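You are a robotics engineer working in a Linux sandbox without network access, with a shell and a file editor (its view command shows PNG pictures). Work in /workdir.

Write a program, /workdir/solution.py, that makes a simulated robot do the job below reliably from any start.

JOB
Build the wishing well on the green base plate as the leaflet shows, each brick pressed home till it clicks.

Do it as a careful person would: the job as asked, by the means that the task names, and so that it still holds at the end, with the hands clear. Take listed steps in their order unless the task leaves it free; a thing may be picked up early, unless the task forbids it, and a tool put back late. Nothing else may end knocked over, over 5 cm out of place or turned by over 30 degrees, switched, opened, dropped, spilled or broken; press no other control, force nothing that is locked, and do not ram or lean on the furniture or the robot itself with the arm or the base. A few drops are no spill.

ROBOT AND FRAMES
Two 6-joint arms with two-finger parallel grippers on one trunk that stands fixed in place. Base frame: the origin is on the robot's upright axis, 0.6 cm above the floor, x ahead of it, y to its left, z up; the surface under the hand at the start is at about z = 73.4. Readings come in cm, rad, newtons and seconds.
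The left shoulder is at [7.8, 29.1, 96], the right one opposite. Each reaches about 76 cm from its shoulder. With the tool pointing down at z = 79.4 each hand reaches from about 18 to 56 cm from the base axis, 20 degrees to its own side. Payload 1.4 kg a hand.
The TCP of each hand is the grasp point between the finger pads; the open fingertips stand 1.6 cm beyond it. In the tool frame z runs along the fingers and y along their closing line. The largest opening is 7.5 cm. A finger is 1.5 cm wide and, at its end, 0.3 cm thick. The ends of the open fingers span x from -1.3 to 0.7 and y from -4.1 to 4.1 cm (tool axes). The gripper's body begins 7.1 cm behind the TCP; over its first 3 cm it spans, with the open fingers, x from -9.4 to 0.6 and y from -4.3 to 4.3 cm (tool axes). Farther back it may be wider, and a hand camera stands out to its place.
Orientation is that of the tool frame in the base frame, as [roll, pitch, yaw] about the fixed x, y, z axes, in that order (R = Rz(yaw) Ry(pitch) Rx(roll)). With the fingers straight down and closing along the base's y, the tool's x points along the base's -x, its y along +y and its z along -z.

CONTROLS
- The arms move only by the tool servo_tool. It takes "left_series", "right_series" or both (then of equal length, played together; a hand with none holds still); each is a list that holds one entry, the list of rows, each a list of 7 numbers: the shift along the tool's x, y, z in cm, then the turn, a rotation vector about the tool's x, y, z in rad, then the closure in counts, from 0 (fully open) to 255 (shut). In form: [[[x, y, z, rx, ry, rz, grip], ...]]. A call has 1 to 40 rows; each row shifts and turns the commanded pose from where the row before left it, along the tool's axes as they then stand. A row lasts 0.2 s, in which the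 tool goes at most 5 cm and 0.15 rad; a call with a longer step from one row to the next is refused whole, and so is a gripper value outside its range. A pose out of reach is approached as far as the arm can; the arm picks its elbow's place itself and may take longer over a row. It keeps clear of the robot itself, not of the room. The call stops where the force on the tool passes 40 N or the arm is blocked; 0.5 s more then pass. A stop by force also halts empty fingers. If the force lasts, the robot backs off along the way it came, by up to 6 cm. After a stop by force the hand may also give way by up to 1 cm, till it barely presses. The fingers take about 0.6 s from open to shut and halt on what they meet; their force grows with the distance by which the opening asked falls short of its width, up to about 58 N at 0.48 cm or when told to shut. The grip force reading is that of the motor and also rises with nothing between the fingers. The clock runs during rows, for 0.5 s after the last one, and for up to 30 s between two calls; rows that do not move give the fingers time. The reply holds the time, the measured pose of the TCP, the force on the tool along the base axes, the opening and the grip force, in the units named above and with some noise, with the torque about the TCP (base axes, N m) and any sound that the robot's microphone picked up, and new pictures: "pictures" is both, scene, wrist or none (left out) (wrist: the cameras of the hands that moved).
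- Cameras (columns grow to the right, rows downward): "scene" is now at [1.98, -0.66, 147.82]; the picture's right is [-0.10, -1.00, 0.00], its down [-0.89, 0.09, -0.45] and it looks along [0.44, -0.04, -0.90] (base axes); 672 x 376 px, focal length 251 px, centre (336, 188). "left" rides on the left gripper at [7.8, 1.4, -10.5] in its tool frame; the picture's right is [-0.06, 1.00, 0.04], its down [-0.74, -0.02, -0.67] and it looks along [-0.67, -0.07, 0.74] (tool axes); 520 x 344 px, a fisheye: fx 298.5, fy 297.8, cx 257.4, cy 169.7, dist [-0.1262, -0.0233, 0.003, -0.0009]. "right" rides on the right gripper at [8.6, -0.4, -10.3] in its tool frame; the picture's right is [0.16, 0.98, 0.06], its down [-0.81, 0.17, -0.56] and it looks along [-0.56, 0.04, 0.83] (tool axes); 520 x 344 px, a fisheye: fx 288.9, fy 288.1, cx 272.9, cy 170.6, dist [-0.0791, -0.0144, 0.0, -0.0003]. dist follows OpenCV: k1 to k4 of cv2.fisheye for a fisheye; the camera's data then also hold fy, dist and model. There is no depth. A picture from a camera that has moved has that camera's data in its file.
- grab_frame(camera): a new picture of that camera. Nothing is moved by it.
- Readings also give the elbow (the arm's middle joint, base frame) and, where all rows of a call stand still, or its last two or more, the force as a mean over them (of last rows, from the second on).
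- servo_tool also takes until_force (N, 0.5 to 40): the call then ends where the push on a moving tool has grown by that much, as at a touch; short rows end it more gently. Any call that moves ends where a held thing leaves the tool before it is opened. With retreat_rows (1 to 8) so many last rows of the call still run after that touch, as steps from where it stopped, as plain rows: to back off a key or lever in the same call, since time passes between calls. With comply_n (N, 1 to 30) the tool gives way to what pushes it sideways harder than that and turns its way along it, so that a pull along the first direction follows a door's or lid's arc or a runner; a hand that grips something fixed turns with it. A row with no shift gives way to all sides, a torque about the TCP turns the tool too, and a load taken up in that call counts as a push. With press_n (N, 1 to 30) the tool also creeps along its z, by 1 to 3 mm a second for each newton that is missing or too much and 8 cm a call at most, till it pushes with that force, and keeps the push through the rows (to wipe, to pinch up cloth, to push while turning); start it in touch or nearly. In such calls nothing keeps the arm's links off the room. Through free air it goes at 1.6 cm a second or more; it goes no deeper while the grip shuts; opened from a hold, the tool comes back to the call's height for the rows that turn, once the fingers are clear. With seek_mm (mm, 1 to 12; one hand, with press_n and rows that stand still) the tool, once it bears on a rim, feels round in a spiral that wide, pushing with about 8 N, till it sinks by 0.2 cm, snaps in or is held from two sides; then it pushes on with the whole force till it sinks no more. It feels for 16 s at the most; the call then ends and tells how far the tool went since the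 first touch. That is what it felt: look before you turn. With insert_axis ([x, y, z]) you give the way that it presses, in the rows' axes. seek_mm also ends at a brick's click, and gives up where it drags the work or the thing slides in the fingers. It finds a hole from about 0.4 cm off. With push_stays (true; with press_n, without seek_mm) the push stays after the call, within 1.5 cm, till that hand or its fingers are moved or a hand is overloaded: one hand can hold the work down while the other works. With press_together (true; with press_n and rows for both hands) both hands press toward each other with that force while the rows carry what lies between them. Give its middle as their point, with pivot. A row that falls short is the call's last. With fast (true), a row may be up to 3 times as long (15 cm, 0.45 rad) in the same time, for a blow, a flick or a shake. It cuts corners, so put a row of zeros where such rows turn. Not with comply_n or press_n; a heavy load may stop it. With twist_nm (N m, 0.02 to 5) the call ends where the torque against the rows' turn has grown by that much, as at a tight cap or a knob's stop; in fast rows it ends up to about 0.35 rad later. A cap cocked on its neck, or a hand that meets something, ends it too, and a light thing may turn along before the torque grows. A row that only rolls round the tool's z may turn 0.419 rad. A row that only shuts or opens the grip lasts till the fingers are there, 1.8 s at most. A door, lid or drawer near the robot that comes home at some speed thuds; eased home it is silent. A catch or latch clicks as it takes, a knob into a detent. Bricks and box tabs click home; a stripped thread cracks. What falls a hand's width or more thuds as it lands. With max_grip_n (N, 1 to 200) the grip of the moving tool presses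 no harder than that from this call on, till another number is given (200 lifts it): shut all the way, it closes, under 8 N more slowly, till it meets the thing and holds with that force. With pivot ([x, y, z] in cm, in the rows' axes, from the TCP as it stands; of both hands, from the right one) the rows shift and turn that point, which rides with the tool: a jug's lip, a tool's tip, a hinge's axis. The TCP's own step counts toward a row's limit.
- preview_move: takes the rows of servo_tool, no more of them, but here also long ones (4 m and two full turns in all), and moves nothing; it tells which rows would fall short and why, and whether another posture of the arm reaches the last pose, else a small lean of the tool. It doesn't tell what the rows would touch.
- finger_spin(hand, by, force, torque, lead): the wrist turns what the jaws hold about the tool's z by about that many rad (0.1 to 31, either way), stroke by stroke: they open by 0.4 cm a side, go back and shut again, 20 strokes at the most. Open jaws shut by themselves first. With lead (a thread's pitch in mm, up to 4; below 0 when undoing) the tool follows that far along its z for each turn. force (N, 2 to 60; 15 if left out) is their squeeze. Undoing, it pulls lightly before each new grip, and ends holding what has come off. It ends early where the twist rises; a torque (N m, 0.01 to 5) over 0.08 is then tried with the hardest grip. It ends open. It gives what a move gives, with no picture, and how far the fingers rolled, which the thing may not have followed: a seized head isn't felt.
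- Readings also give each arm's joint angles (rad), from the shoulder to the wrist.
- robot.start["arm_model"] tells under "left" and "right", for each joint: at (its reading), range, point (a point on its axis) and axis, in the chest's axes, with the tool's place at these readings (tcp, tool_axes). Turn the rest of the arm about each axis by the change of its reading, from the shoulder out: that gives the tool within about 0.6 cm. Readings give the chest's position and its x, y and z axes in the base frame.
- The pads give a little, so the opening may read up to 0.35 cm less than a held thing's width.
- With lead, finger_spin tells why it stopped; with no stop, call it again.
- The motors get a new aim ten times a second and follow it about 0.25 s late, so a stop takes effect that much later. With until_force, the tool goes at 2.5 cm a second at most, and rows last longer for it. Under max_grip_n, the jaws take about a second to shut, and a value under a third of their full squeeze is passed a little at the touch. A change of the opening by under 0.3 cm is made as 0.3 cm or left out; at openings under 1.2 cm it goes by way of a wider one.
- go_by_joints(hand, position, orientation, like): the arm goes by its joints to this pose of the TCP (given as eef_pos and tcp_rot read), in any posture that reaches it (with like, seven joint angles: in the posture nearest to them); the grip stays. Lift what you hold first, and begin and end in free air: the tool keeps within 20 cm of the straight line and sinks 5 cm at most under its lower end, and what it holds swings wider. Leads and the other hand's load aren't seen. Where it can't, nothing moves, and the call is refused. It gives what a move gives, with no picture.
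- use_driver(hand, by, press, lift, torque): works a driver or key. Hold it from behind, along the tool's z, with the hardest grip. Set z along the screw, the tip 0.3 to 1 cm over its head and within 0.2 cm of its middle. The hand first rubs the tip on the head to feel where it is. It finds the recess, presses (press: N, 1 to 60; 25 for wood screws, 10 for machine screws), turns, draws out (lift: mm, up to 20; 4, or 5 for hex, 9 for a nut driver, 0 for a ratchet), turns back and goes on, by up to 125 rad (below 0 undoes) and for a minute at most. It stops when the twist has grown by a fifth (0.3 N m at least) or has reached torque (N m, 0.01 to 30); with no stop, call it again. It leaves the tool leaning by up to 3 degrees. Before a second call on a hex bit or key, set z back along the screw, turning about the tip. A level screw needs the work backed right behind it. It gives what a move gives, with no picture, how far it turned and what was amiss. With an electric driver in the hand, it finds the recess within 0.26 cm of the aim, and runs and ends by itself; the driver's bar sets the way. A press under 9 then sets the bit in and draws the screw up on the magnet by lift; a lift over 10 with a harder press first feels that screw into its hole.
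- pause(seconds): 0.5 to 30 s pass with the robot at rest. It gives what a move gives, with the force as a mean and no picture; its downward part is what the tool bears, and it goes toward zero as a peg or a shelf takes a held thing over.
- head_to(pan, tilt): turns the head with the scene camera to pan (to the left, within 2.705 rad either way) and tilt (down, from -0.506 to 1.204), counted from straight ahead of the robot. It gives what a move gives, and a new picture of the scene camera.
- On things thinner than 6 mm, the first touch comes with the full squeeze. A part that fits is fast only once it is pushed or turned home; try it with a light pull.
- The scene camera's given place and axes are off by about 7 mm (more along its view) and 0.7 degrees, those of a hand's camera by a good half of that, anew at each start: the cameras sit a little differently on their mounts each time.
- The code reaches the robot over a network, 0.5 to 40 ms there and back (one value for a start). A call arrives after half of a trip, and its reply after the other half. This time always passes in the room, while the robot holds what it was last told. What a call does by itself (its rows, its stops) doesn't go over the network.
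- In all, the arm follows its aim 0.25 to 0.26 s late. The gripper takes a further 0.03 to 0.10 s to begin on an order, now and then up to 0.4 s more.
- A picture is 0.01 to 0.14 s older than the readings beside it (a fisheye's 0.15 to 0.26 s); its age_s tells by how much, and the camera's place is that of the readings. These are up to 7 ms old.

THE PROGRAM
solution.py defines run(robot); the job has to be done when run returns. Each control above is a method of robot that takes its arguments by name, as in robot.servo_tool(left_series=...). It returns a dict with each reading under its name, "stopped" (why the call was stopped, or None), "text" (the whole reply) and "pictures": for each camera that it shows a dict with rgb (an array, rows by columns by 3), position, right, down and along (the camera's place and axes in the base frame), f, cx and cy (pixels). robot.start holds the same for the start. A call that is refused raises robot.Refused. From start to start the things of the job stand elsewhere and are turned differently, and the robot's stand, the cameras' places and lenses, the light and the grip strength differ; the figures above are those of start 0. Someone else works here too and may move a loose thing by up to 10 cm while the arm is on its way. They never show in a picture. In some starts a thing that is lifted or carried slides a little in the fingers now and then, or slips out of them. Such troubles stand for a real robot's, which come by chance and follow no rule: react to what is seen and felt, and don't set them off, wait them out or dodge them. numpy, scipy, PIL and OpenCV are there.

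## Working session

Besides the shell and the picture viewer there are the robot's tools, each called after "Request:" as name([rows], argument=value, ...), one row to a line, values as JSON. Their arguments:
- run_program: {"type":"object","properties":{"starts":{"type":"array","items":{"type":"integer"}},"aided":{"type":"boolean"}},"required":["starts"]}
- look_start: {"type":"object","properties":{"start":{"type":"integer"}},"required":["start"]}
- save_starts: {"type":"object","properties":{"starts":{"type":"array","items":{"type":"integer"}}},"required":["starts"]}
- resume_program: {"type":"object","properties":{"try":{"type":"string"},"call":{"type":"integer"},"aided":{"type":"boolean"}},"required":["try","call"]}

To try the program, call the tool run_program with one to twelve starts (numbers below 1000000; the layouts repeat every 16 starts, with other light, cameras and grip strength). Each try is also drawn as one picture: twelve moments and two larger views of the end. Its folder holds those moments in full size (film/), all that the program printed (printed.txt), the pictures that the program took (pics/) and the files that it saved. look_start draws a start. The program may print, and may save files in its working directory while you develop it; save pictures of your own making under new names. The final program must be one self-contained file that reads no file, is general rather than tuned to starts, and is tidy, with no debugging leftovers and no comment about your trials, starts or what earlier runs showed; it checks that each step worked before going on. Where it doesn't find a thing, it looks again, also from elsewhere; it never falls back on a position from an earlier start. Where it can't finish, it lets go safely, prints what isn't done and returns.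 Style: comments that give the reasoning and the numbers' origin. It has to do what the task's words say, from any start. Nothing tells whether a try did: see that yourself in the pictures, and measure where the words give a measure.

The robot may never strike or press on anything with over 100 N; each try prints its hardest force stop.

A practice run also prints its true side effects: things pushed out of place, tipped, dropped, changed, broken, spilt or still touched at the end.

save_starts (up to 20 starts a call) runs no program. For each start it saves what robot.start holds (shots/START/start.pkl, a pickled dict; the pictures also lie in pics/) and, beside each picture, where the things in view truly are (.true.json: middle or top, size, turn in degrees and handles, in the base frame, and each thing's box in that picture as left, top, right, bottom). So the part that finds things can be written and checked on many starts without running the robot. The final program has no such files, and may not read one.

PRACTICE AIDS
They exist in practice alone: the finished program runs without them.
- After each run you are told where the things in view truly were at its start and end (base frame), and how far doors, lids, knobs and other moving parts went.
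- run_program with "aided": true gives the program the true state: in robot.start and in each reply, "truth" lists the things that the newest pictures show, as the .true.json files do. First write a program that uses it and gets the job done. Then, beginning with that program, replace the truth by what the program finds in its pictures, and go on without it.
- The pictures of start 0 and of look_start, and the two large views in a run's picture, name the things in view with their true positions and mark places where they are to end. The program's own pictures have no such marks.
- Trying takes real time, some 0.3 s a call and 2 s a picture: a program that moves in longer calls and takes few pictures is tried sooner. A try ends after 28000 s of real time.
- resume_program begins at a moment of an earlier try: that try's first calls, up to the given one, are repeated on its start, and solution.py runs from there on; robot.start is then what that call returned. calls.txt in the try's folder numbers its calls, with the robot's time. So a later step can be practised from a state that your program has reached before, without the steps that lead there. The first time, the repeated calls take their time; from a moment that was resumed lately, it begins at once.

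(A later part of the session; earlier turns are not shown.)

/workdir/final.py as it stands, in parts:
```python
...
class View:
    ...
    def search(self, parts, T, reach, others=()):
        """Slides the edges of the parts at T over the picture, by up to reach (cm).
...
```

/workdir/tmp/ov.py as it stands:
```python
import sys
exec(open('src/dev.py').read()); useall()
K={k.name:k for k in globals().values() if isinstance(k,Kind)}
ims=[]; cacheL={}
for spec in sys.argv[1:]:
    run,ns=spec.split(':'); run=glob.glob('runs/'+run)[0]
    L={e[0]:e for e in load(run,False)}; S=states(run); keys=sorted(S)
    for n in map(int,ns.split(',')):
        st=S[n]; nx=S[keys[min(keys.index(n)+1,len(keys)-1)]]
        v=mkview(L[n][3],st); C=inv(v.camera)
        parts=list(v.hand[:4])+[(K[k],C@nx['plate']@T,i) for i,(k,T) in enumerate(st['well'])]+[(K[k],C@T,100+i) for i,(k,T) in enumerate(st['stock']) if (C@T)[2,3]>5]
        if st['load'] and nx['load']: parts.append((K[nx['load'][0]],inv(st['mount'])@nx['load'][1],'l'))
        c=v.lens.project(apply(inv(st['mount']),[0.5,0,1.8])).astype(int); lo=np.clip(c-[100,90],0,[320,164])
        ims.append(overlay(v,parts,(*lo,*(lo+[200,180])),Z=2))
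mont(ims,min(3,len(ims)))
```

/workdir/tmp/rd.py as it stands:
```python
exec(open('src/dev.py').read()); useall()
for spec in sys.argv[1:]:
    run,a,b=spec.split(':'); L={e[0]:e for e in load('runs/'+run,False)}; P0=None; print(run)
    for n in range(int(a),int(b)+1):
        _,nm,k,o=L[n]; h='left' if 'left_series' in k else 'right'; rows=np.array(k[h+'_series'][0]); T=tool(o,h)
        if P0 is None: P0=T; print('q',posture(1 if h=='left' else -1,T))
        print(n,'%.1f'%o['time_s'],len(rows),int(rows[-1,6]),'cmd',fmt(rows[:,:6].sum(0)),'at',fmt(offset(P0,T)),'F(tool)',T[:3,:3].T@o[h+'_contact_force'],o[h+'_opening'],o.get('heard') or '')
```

```bash
cd /workdir && export OMP_NUM_THREADS=1 OPENBLAS_NUM_THREADS=1 && python tmp/rd.py 030_start147:456:471 030_start147:497:508 | cut -c1-170; python tmp/ov.py 030_start147:453,462,471,474,499,508
```

```text
030_start147
q [ 0.45  0.24  1.98  0.73 -0.01 -0.05]
456 722.0 1 255 cmd [ 0.6  0.1  3.0|-0.0  0.0 -0.0] at [ 0.0  0.0  0.0| 0.0  0.0  0.0] F(tool) [-0.26  0.09 -5.05] 3.04 
457 722.9 2 255 cmd [ 3.6 -0.9 -4.8| 0.4  0.8  0.0] at [ 0.2  0.9 -0.3|-0.1  0.1 -0.2] F(tool) [-3.44  0.4  -1.37] 3.04 
458 723.6 1 255 cmd [ 0.0  0.0  0.0| 0.0  0.0  0.0] at [ 0.1  0.3 -0.2|-0.1 -0.0 -0.1] F(tool) [-0.88  0.97 -1.76] 3.04 
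459 724.9 1 255 cmd [-0.0  2.6 -0.3|-0.4  0.1  0.1] at [-0.0  0.4 -0.3|-0.1 -0.1 -0.1] F(tool) [-2.48 -0.23 -1.85] 3.04 
460 725.6 1 255 cmd [-0.0  1.8 -0.0|-0.5 -0.0  0.0] at [ 0.2  2.0 -0.2|-0.3  0.1 -0.1] F(tool) [ 1.55 -0.42 -1.53] 3.04 
461 726.3 1 255 cmd [ 0.2 -2.3  0.0| 0.6 -0.0 -0.2] at [ 0.1  1.5 -0.2|-0.0 -0.0 -0.2] F(tool) [-0.29  0.39 -2.29] 3.04 
462 727.0 1 255 cmd [ 0.0  0.0  0.0| 0.0  0.0  0.0] at [ 0.1  1.5 -0.2|-0.0 -0.0 -0.2] F(tool) [-0.8   0.03 -1.78] 3.04 
463 728.5 3 255 cmd [11.8 -1.2  6.2| 0.4  2.3 -0.1] at [ 0.5  1.3  0.1| 0.2  0.1 -0.0] F(tool) [-2.92  0.55 -7.48] 3.04 
464 729.6 3 255 cmd [14.0 -0.9  7.4| 0.4  2.9  0.1] at [ 1.1  1.4  0.5| 0.3  0.1 -0.0] F(tool) [ -3.98  -0.5  -14.  ] 3.04 
465 730.8 3 255 cmd [14.4 -0.5  7.4| 0.3  2.8 -0.1] at [ 1.9  1.4  0.7| 0.2  0.3  0.1] F(tool) [ -4.55  -1.55 -20.3 ] 3.04 
466 731.7 2 255 cmd [-30.1  1.5 -17.3|-0.5 -6.1  0.2] at [ 0.3  0.9 -0.2| 0.2  0.0  0.2] F(tool) [-2.29 -0.45 -6.38] 3.04 
467 732.4 1 255 cmd [-13.0  0.1 -7.3|-0.1 -2.7  0.2] at [ 0.0  1.2 -0.4| 0.1 -0.1  0.1] F(tool) [-0.65 -0.77 -0.48] 3.04 
468 733.1 1 255 cmd [-3.1  0.5 -1.9|-0.2 -0.6 -0.1] at [-0.0  1.4 -0.9| 0.3 -0.1  0.2] F(tool) [-1.45 -0.88  0.8 ] 3.04 
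469 734.0 1 112 cmd [ 0.0  0.0  0.0| 0.0  0.0  0.0] at [-0.1  1.7 -1.1| 0.3 -0.2  0.2] F(tool) [-1.07 -0.73  0.83] 4.22 
470 735.4 4 112 cmd [-7.7  0.1 -44.9| 0.2  0.1  0.1] at [-7.0  1.5 -43.8| 0.3  0.1  0.1] F(tool) [ 2.36 -0.42 -0.15] 4.22 
471 736.1 1 112 cmd [ 0.0  0.0  0.0| 0.0  0.0  0.0] at [-7.0  1.2 -43.8| 0.3  0.1  0.2] F(tool) [-0.57  0.21 -0.2 ] 4.22 
030_start147
q [0.46 0.24 1.97 0.74 0.07 0.36]
497 769.5 1 255 cmd [-1.3 -2.1 -0.1| 0.5 -0.3 -0.1] at [ 0.0  0.0  0.0| 0.0  0.0  0.0] F(tool) [-1.67 -0.44 -4.87] 3.07 
498 770.2 1 255 cmd [ 3.1  3.0  0.2|-0.9  0.9  0.2] at [ 0.1  0.5  0.2|-0.2  0.0 -0.1] F(tool) [ 0.72  1.26 -2.28] 3.07 
499 770.9 1 255 cmd [ 0.0  0.0  0.0| 0.0  0.0  0.0] at [ 0.1  0.5  0.1|-0.1  0.0 -0.1] F(tool) [ 0.3   0.19 -3.53] 3.07 
500 772.5 3 255 cmd [11.0  4.1  6.5|-0.9  2.1  0.1] at [ 0.3  0.9  0.4|-0.2  0.1 -0.1] F(tool) [-0.61  0.91 -6.6 ] 3.07 
501 773.6 3 255 cmd [12.7  4.5  7.7|-1.1  2.6  0.2] at [ 0.8  1.1  0.9|-0.3  0.3 -0.2] F(tool) [ -1.87   1.25 -14.71] 3.07 
502 774.8 3 255 cmd [12.5  4.3  7.7|-1.0  2.6  0.1] at [ 1.1  1.5  1.3|-0.2  0.3 -0.3] F(tool) [ -4.08   0.92 -21.  ] 3.07 
503 775.7 2 255 cmd [-27.5 -8.8 -17.6| 2.3 -5.6 -0.5] at [ 0.2  0.7  0.3|-0.0  0.1 -0.2] F(tool) [-3.59  0.21 -7.24] 3.07 
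504 776.4 1 255 cmd [-11.4 -4.4 -7.7| 1.0 -2.3 -0.0] at [-0.1  0.4 -0.2|-0.0  0.1 -0.2] F(tool) [-1.22 -0.04 -0.37] 3.07 
505 777.1 1 255 cmd [-3.0 -1.3 -2.1| 0.2 -0.5 -0.0] at [ 0.2  0.6 -0.6|-0.0  0.2 -0.2] F(tool) [ 0.1   0.43 -0.12] 3.07 
506 778.0 1 112 cmd [ 0.0  0.0  0.0| 0.0  0.0  0.0] at [-0.2  0.8 -0.4| 0.0  0.1 -0.3] F(tool) [ 0.32 -0.34 -0.27] 4.19 
507 779.4 4 112 cmd [-7.6  0.8 -44.4|-0.0  0.2 -0.1] at [-7.8  0.9 -43.2|-0.1  0.5 -0.4] F(tool) [0.87 0.31 0.85] 4.19 
508 780.1 1 112 cmd [ 0.0  0.0  0.0| 0.0  0.0  0.0] at [-7.9  0.9 -43.1|-0.1  0.5 -0.4] F(tool) [-0.05 -0.16  1.23] 4.19 
```

View /workdir/tmp/m.png

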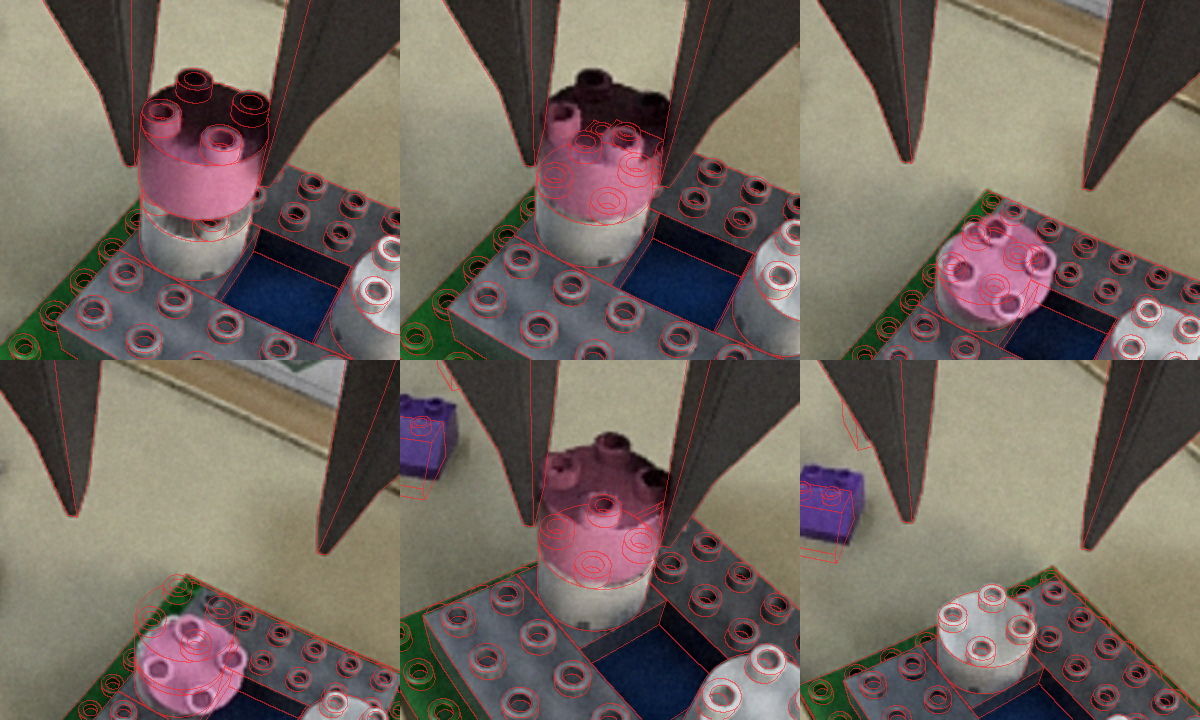

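```bash
cd /workdir && export OMP_NUM_THREADS=1 OPENBLAS_NUM_THREADS=1 && cat > tmp/hp.py <<'E'
import glob,re,numpy as np,pickle
def nums(s): return [float(x) for x in re.findall(r'-?\d+\.?\d*',s)]
rows=[]
for f in sorted(glob.glob('runs/02[789]_*/exp.txt')+glob.glob('runs/03*/exp.txt')):
    Ls=[l for l in open(f) if 'heard' not in l and 'well sure' not in l]; kind=None
    for i,l in enumerate(Ls):
        m=re.search(r'STEP (\d+) (.*) t=',l)
        if m: kind=m[1]+m[2]
        if ' grasp ' in l: g=l.split()[2:4]
        if ' press ' in l and 'rests' in Ls[i-1]:
            n=int(l.split()[0]); force=int(l.split()[2]); click='click' in l; d=nums(l[l.rindex('['):])
            rest=nums(Ls[i-1].split('rests')[1]); miss=nums(Ls[i-2].split('miss')[1].split('hand')[0])
            c=Ls[i+1]; chk=nums(c.split('check')[1]) if 'check' in c else None
            rows.append((f[5:-8],n,kind,g,force,click,d,rest,miss,chk,'TROUBLE' in Ls[i+2] or 'REGRASP' in Ls[i+2]))
pickle.dump(rows,open('tmp/hp.pkl','wb'))
print(len(rows))
for k in sorted({r[2] for r in rows}):
    R=[r for r in rows if r[2]==k]; N=[r for r in R if not r[5] and r[9]]
    print(k,len(R),'noclick',len(N),'dz',np.percentile([r[6][2] for r in N],[0,25,50,75,100]),'after',np.percentile([r[9][6] for r in N],[0,25,50,75,100]),'bad',sum(r[10] for r in R))
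for r in sorted([r for r in rows if not r[5] and ('round' in r[2]) or r[10]],key=lambda r:-r[6][2]): print(r[0][4:],r[1],r[2][:8],r[3],r[6],'miss',r[8],'->',r[9] and r[9][3:7],'BAD'*r[10])
E
python tmp/hp.py | cut -c1-170 | sed 's/start//; s/, / /g' | head -75
```

```text
649
10yellow round brick 41 noclick 11 dz [-9.5 -8.6 -6.6 -5.  -4.5] after [-0.9 -0.6 -0.4 -0.2  0.1] bad 0
3grey 2x6 brick 89 noclick 89 dz [-10.2  -5.3  -4.2  -2.5  -0.9] after [2.5 3.2 3.5 3.7 4.8] bad 2
4grey 2x2 brick 87 noclick 49 dz [-9.2 -7.4 -6.3 -4.9 -3.6] after [-0.1  0.6  0.9  1.2  3. ] bad 1
5white round brick 86 noclick 39 dz [-9.2  -8.3  -6.8  -4.75 -1.5 ] after [-0.7  -0.15  0.2   0.6   4.3 ] bad 0
6pink round brick 88 noclick 30 dz [-9.5   -6.95  -5.95  -4.425 -1.2  ] after [-12.1    -0.4    -0.1     0.375   3.   ] bad 3
7brown 2x6 plate 42 noclick 16 dz [-8.6   -6.35  -5.8   -5.025 -3.9  ] after [-1.    -0.525 -0.4   -0.075  3.7  ] bad 0
8purple 2x2 brick 44 noclick 16 dz [-8.5  -7.15 -5.3  -4.6  -1.5 ] after [-0.9   -0.1    0.1    0.475  4.   ] bad 2
8purple slope 85 noclick 66 dz [-10.     -7.55   -6.2    -4.825  -2.4  ] after [-2.  -0.4  0.1  0.5  3.9] bad 0
9purple slope 87 noclick 66 dz [-10.   -7.8  -6.1  -4.9  -0.4] after [-1.5   -0.575 -0.1    0.2    3.3  ] bad 2
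147 465 6pink ro ['right' '10'] [-1.4 -0.7 -1.2] miss [-0.6 0.1 3.0 -0.1 -0.1 -0.0] -> [-3.6 -3.9 -2.5 -5.2] BAD
157 213 3grey 2x ['right' '10'] [-1.9 0.0 -1.2] miss [-2.2 -0.4 4.5 -0.5 0.2 -0.1] -> [0.0 0.3 -0.0 4.8] BAD
147 502 6pink ro ['right' '10'] [-1.3 0.1 -1.4] miss [0.2 0.6 2.7 0.2 -0.0 0.3] -> [-2.4 -0.9 0.1 -3.1] BAD
136 346 5white r ['left' '10'] [-1.9 2.2 -1.5] miss [0.1 0.1 2.7 -0.2 0.4 0.2] -> [-9.2 -2.9 0.2 3.4] 
152 565 8purple  ['left' '10'] [-1.8 1.5 -1.5] miss [0.1 1.1 4.1 -0.3 -0.2 -0.3] -> [-1.1 0.9 -0.5 3.3] BAD
77 482 6pink ro ['right' '10'] [-1.6 0.5 -1.7] miss [0.7 -0.2 2.4 0.0 -0.3 1.0] -> [-2.0 1.5 -1.4 2.6] 
24 447 6pink ro ['left' '10'] [-1.9 2.9 -2.1] miss [-0.7 -0.2 3.1 -0.2 -0.7 -0.2] -> [-0.1 -9.1 0.6 1.1] 
66 710 8purple  ['right' '15'] [-1.3 -0.7 -3.4] miss [-0.5 -0.8 4.4 0.1 0.7 -0.3] -> [0.3 0.0 -1.1 3.3] BAD
24 484 6pink ro ['left' '10'] [-1.6 0.6 -3.6] miss [0.9 -0.5 2.5 -0.6 -2.1 -0.3] -> [-0.7 -3.4 1.0 0.2] 
137 531 6pink ro ['right' '15'] [-3.8 -0.9 -3.6] miss [0.4 0.7 3.1 -0.3 -0.1 0.2] -> [-8.3 -0.1 -0.7 3.0] 
75 403 5white r ['left' '10'] [-2.0 -1.2 -3.8] miss [0.1 0.2 3.0 0.3 -0.3 0.1] -> [-5.3 -2.3 0.4 2.7] 
75 470 5white r ['left' '10'] [-0.6 0.3 -3.8] miss [0.9 -1.2 -0.5 -0.6 0.2 0.1] -> [-1.4 1.4 -0.4 -0.3] 
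85 890 9purple  ['right' '25'] [-5.2 -2.0 -3.8] miss [-1.6 -0.4 4.3 0.2 1.2 -0.4] -> [0.5 -1.1 -3.0 3.3] BAD
163 447 5white r ['right' '10'] [-0.7 -1.2 -3.9] miss [1.3 -0.6 2.8 0.4 -0.2 -0.1] -> [1.2 0.9 0.0 1.1] 
75 567 6pink ro ['right' '10'] [-2.2 0.2 -4.0] miss [-0.8 0.6 3.2 -0.5 0.6 0.5] -> [-5.1 2.3 -4.7 -12.1] BAD
136 416 5white r ['left' '10'] [-1.2 2.8 -4.1] miss [0.9 -0.5 2.6 0.2 0.3 -0.3] -> [0.5 -1.7 -0.9 0.4] 
150 435 5white r ['left' '15'] [-2.8 1.4 -4.1] miss [0.7 -0.4 2.9 -0.6 -0.8 -0.2] -> [-13.0 -6.8 -0.5 4.3] 
131 384 5white r ['right' '10'] [-1.3 -1.1 -4.2] miss [-0.2 -0.7 2.8 -0.2 -0.5 -0.1] -> [-1.1 -1.4 -0.4 0.2] 
147 382 5white r ['right' '10'] [-1.4 -2.0 -4.2] miss [-0.4 -0.9 2.7 -0.3 -0.6 -0.1] -> [-0.7 -1.6 -0.2 0.1] 
131 479 6pink ro ['right' '10'] [-2.1 0.2 -4.3] miss [0.3 -0.7 2.4 -0.7 0.4 0.5] -> [-1.1 0.5 -0.5 -0.4] 
77 896 10yellow ['right' '10'] [-1.1 -1.1 -4.5] miss [0.2 -0.3 2.6 0.0 0.1 0.1] -> [-1.3 0.0 0.3 -0.3] 
85 510 5white r ['right' '10'] [-1.7 0.0 -4.6] miss [0.4 0.1 2.9 0.3 -0.2 -0.3] -> [0.3 -1.1 -0.6 -0.0] 
152 912 10yellow ['left' '15'] [0.3 3.1 -4.6] miss [0.6 -0.2 3.1 -0.4 0.2 0.8] -> [-0.3 0.6 0.5 -0.5] 
163 372 5white r ['right' '10'] [-1.5 -0.8 -4.6] miss [0.7 -1.4 1.9 -1.1 0.1 0.2] -> [-1.5 -2.0 -0.3 0.8] 
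157 908 10yellow ['right' '10'] [-1.6 -1.1 -4.8] miss [-0.0 -0.5 2.5 -0.2 -0.1 -0.1] -> [0.4 -0.1 -0.0 -0.6] 
163 496 6pink ro ['right' '10'] [-1.2 -0.5 -4.8] miss [-0.1 0.1 2.8 -0.2 0.3 -0.2] -> [-0.6 0.2 -0.1 -0.5] 
77 394 5white r ['right' '10'] [-1.6 -0.4 -4.9] miss [1.5 -0.5 2.0 0.7 -0.2 -1.0] -> [0.2 -1.6 0.3 0.5] 
64 515 6pink ro ['right' '10'] [-2.3 -2.5 -5.0] miss [0.5 -0.8 2.4 -0.2 0.0 -0.2] -> [-2.1 0.2 -0.5 -0.2] 
152 347 5white r ['left' '10'] [-3.3 3.5 -5.1] miss [0.3 -1.6 1.5 0.0 0.1 -0.4] -> [0.3 -0.7 -0.4 -0.7] 
64 465 5white r ['right' '20'] [-3.0 -3.3 -5.2] miss [-0.3 1.0 2.7 -0.1 0.7 -0.5] -> [-0.6 0.2 -0.9 -0.1] 
67 412 5white r ['right' '10'] [-2.7 -1.9 -5.2] miss [0.1 -1.3 2.5 -0.4 0.1 0.8] -> [-3.4 -2.7 -0.4 1.2] 
85 1077 10yellow ['right' '15'] [-1.2 -1.9 -5.2] miss [0.5 -0.1 2.9 -0.4 0.5 0.6] -> [-0.6 1.5 -0.3 -0.4] 
138 464 5white r ['left' '10'] [-2.2 0.8 -5.2] miss [1.0 -0.3 2.9 -0.0 -0.3 -0.8] -> [-0.0 -0.3 -0.2 0.5] 
77 548 6pink ro ['right' '20'] [-5.4 -1.2 -5.3] miss [0.6 0.5 2.7 0.1 0.2 0.7] -> [-0.5 -2.7 -0.3 0.4] 
148 141 3grey 2x ['right' '10'] [-0.8 -2.3 -5.3] miss [0.1 -0.2 3.7 0.6 0.1 -0.1] -> [0.4 0.4 -0.1 3.7] BAD
64 418 5white r ['right' '15'] [-3.8 -3.5 -5.7] miss [1.3 0.4 2.7 -0.5 -0.3 0.7] -> [-0.3 -2.9 -0.4 0.2] 
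149 564 6pink ro ['right' '10'] [-3.0 -0.9 -5.7] miss [0.7 -1.1 2.6 -0.4 0.0 -0.1] -> [-1.4 1.3 -0.1 0.9] 
149 646 6pink ro ['right' '10'] [-2.0 -1.4 -5.7] miss [1.4 -0.2 2.1 0.3 -0.1 -1.4] -> [0.3 -0.0 0.3 -0.1] 
76 503 6pink ro ['right' '10'] [-1.4 -0.1 -5.8] miss [1.3 -0.3 2.1 -0.3 0.1 0.8] -> [-0.6 0.8 0.2 -0.4] 
132 365 4grey 2x ['right' '10'] [-1.5 0.3 -5.8] miss [-0.3 0.0 3.3 0.0 -0.1 -0.4] -> [-1.6 0.4 0.2 0.3] BAD
138 579 6pink ro ['left' '20'] [-3.4 1.4 -5.9] miss [1.8 -0.9 2.0 0.4 0.6 0.3] -> [0.8 1.3 -0.1 -0.9] 
137 782 9purple  ['left' '25'] [-4.4 2.6 -6.0] miss [0.7 -0.3 3.5 -0.1 -0.8 0.0] -> [-0.8 0.6 -0.1 0.4] BAD
157 523 6pink ro ['right' '25'] [-5.2 -2.8 -6.0] miss [1.0 0.4 2.4 0.2 0.8 0.4] -> [0.3 -0.1 -0.7 0.6] 
75 519 5white r ['left' '10'] [-2.6 -0.5 -6.2] miss [-1.0 -1.8 1.7 -0.2 0.0 -0.3] -> [-0.9 -0.3 0.1 -0.4] 
76 551 6pink ro ['right' '15'] [-2.9 -2.3 -6.2] miss [0.5 -0.2 2.8 -0.2 0.1 0.5] -> [0.0 -1.5 -0.4 0.3] 
143 425 5white r ['left' '10'] [-2.0 -0.1 -6.3] miss [1.8 -0.6 1.9 -0.3 -0.3 -0.1] -> [0.4 -0.4 0.6 0.2] 
31 478 6pink ro ['left' '10'] [-0.7 1.4 -6.4] miss [0.2 -0.8 2.4 0.1 0.5 0.3] -> [0.9 0.2 -0.2 -0.5] 
70 989 10yellow ['left' '20'] [0.2 3.0 -6.4] miss [0.9 -0.0 2.8 -0.7 0.2 0.3] -> [-1.8 2.0 0.0 -0.2] 
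155 492 5white r ['left' '10'] [-3.5 -1.2 -6.4] miss [-0.7 -1.7 2.4 0.3 -0.2 -0.3] -> [0.3 -0.1 -0.1 0.1] 
70 529 6pink ro ['right' '15'] [-4.2 -2.3 -6.5] miss [0.8 0.1 2.3 0.2 -0.4 0.3] -> [0.8 -1.7 0.1 -0.4] 
131 529 6pink ro ['right' '25'] [-8.6 -1.2 -6.5] miss [0.5 -0.1 3.0 -0.3 -0.7 -0.1] -> [-0.6 -2.5 -1.3 0.2] 
155 578 6pink ro ['left' '10'] [-1.4 0.2 -6.5] miss [0.3 -0.9 2.7 1.5 1.4 -0.4] -> [1.2 0.6 -0.3 -0.3] 
75 1076 10yellow ['left' '10'] [-1.7 0.1 -6.6] miss [0.5 -0.2 2.6 0.2 -0.4 -0.1] -> [-0.0 -0.9 -0.8 -0.8] 
70 455 5white r ['left' '10'] [-1.2 2.0 -6.8] miss [-0.2 -0.9 2.8 -0.2 0.7 0.0] -> [-1.3 0.4 -0.0 0.6] 
85 623 6pink ro ['right' '15'] [-4.8 -1.9 -6.8] miss [1.0 -0.1 2.8 0.9 0.3 0.4] -> [0.0 -0.4 0.0 -0.4] 
135 533 6pink ro ['right' '10'] [-1.6 0.4 -7.0] miss [0.4 0.1 2.5 -0.0 0.5 -0.5] -> [-0.0 -1.7 0.2 0.8] 
70 407 5white r ['right' '10'] [-2.6 -2.9 -7.1] miss [0.6 -0.2 2.7 0.1 -0.2 0.2] -> [1.1 -2.4 0.3 1.3] 
75 605 6pink ro ['right' '10'] [-2.2 0.8 -7.1] miss [0.4 0.7 2.1 0.1 -0.0 0.2] -> [0.6 -0.2 0.4 0.4] 
84 514 5white r ['right' '10'] [-1.8 -0.4 -7.3] miss [1.1 0.3 2.4 0.2 -0.7 0.1] -> [0.4 -0.9 0.0 0.1] 
31 852 10yellow ['left' '-5'] [-2.1 -1.3 -7.5] miss [0.1 -0.2 2.4 0.4 -0.0 0.3] -> [-1.1 1.0 -0.3 -0.9] 
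130 447 5white r ['right' '5'] [-1.9 0.5 -7.6] miss [1.4 -0.8 1.4 0.7 0.8 0.2] -> [0.1 -0.3 0.7 -0.5] 
135 484 5white r ['right' '15'] [-2.0 -0.8 -7.6] miss [1.0 0.0 2.7 0.4 -0.7 0.8] -> [-0.0 -1.5 -0.0 0.2] 
137 403 5white r ['left' '15'] [-3.7 1.9 -7.6] miss [-0.0 -0.3 2.8 -0.1 0.0 0.7] -> [-3.2 0.6 0.3 1.3] 
71 470 5white r ['right' '15'] [-3.0 -1.0 -7.7] miss [0.7 0.1 2.6 0.2 -0.0 -0.8] -> [1.1 -0.2 -0.2 -0.4] 
130 544 6pink ro ['right' '25'] [-6.0 -2.5 -7.9] miss [1.2 -0.5 2.8 -0.2 -0.4 -0.4] -> [-1.3 -0.5 -0.2 -0.1] 
```

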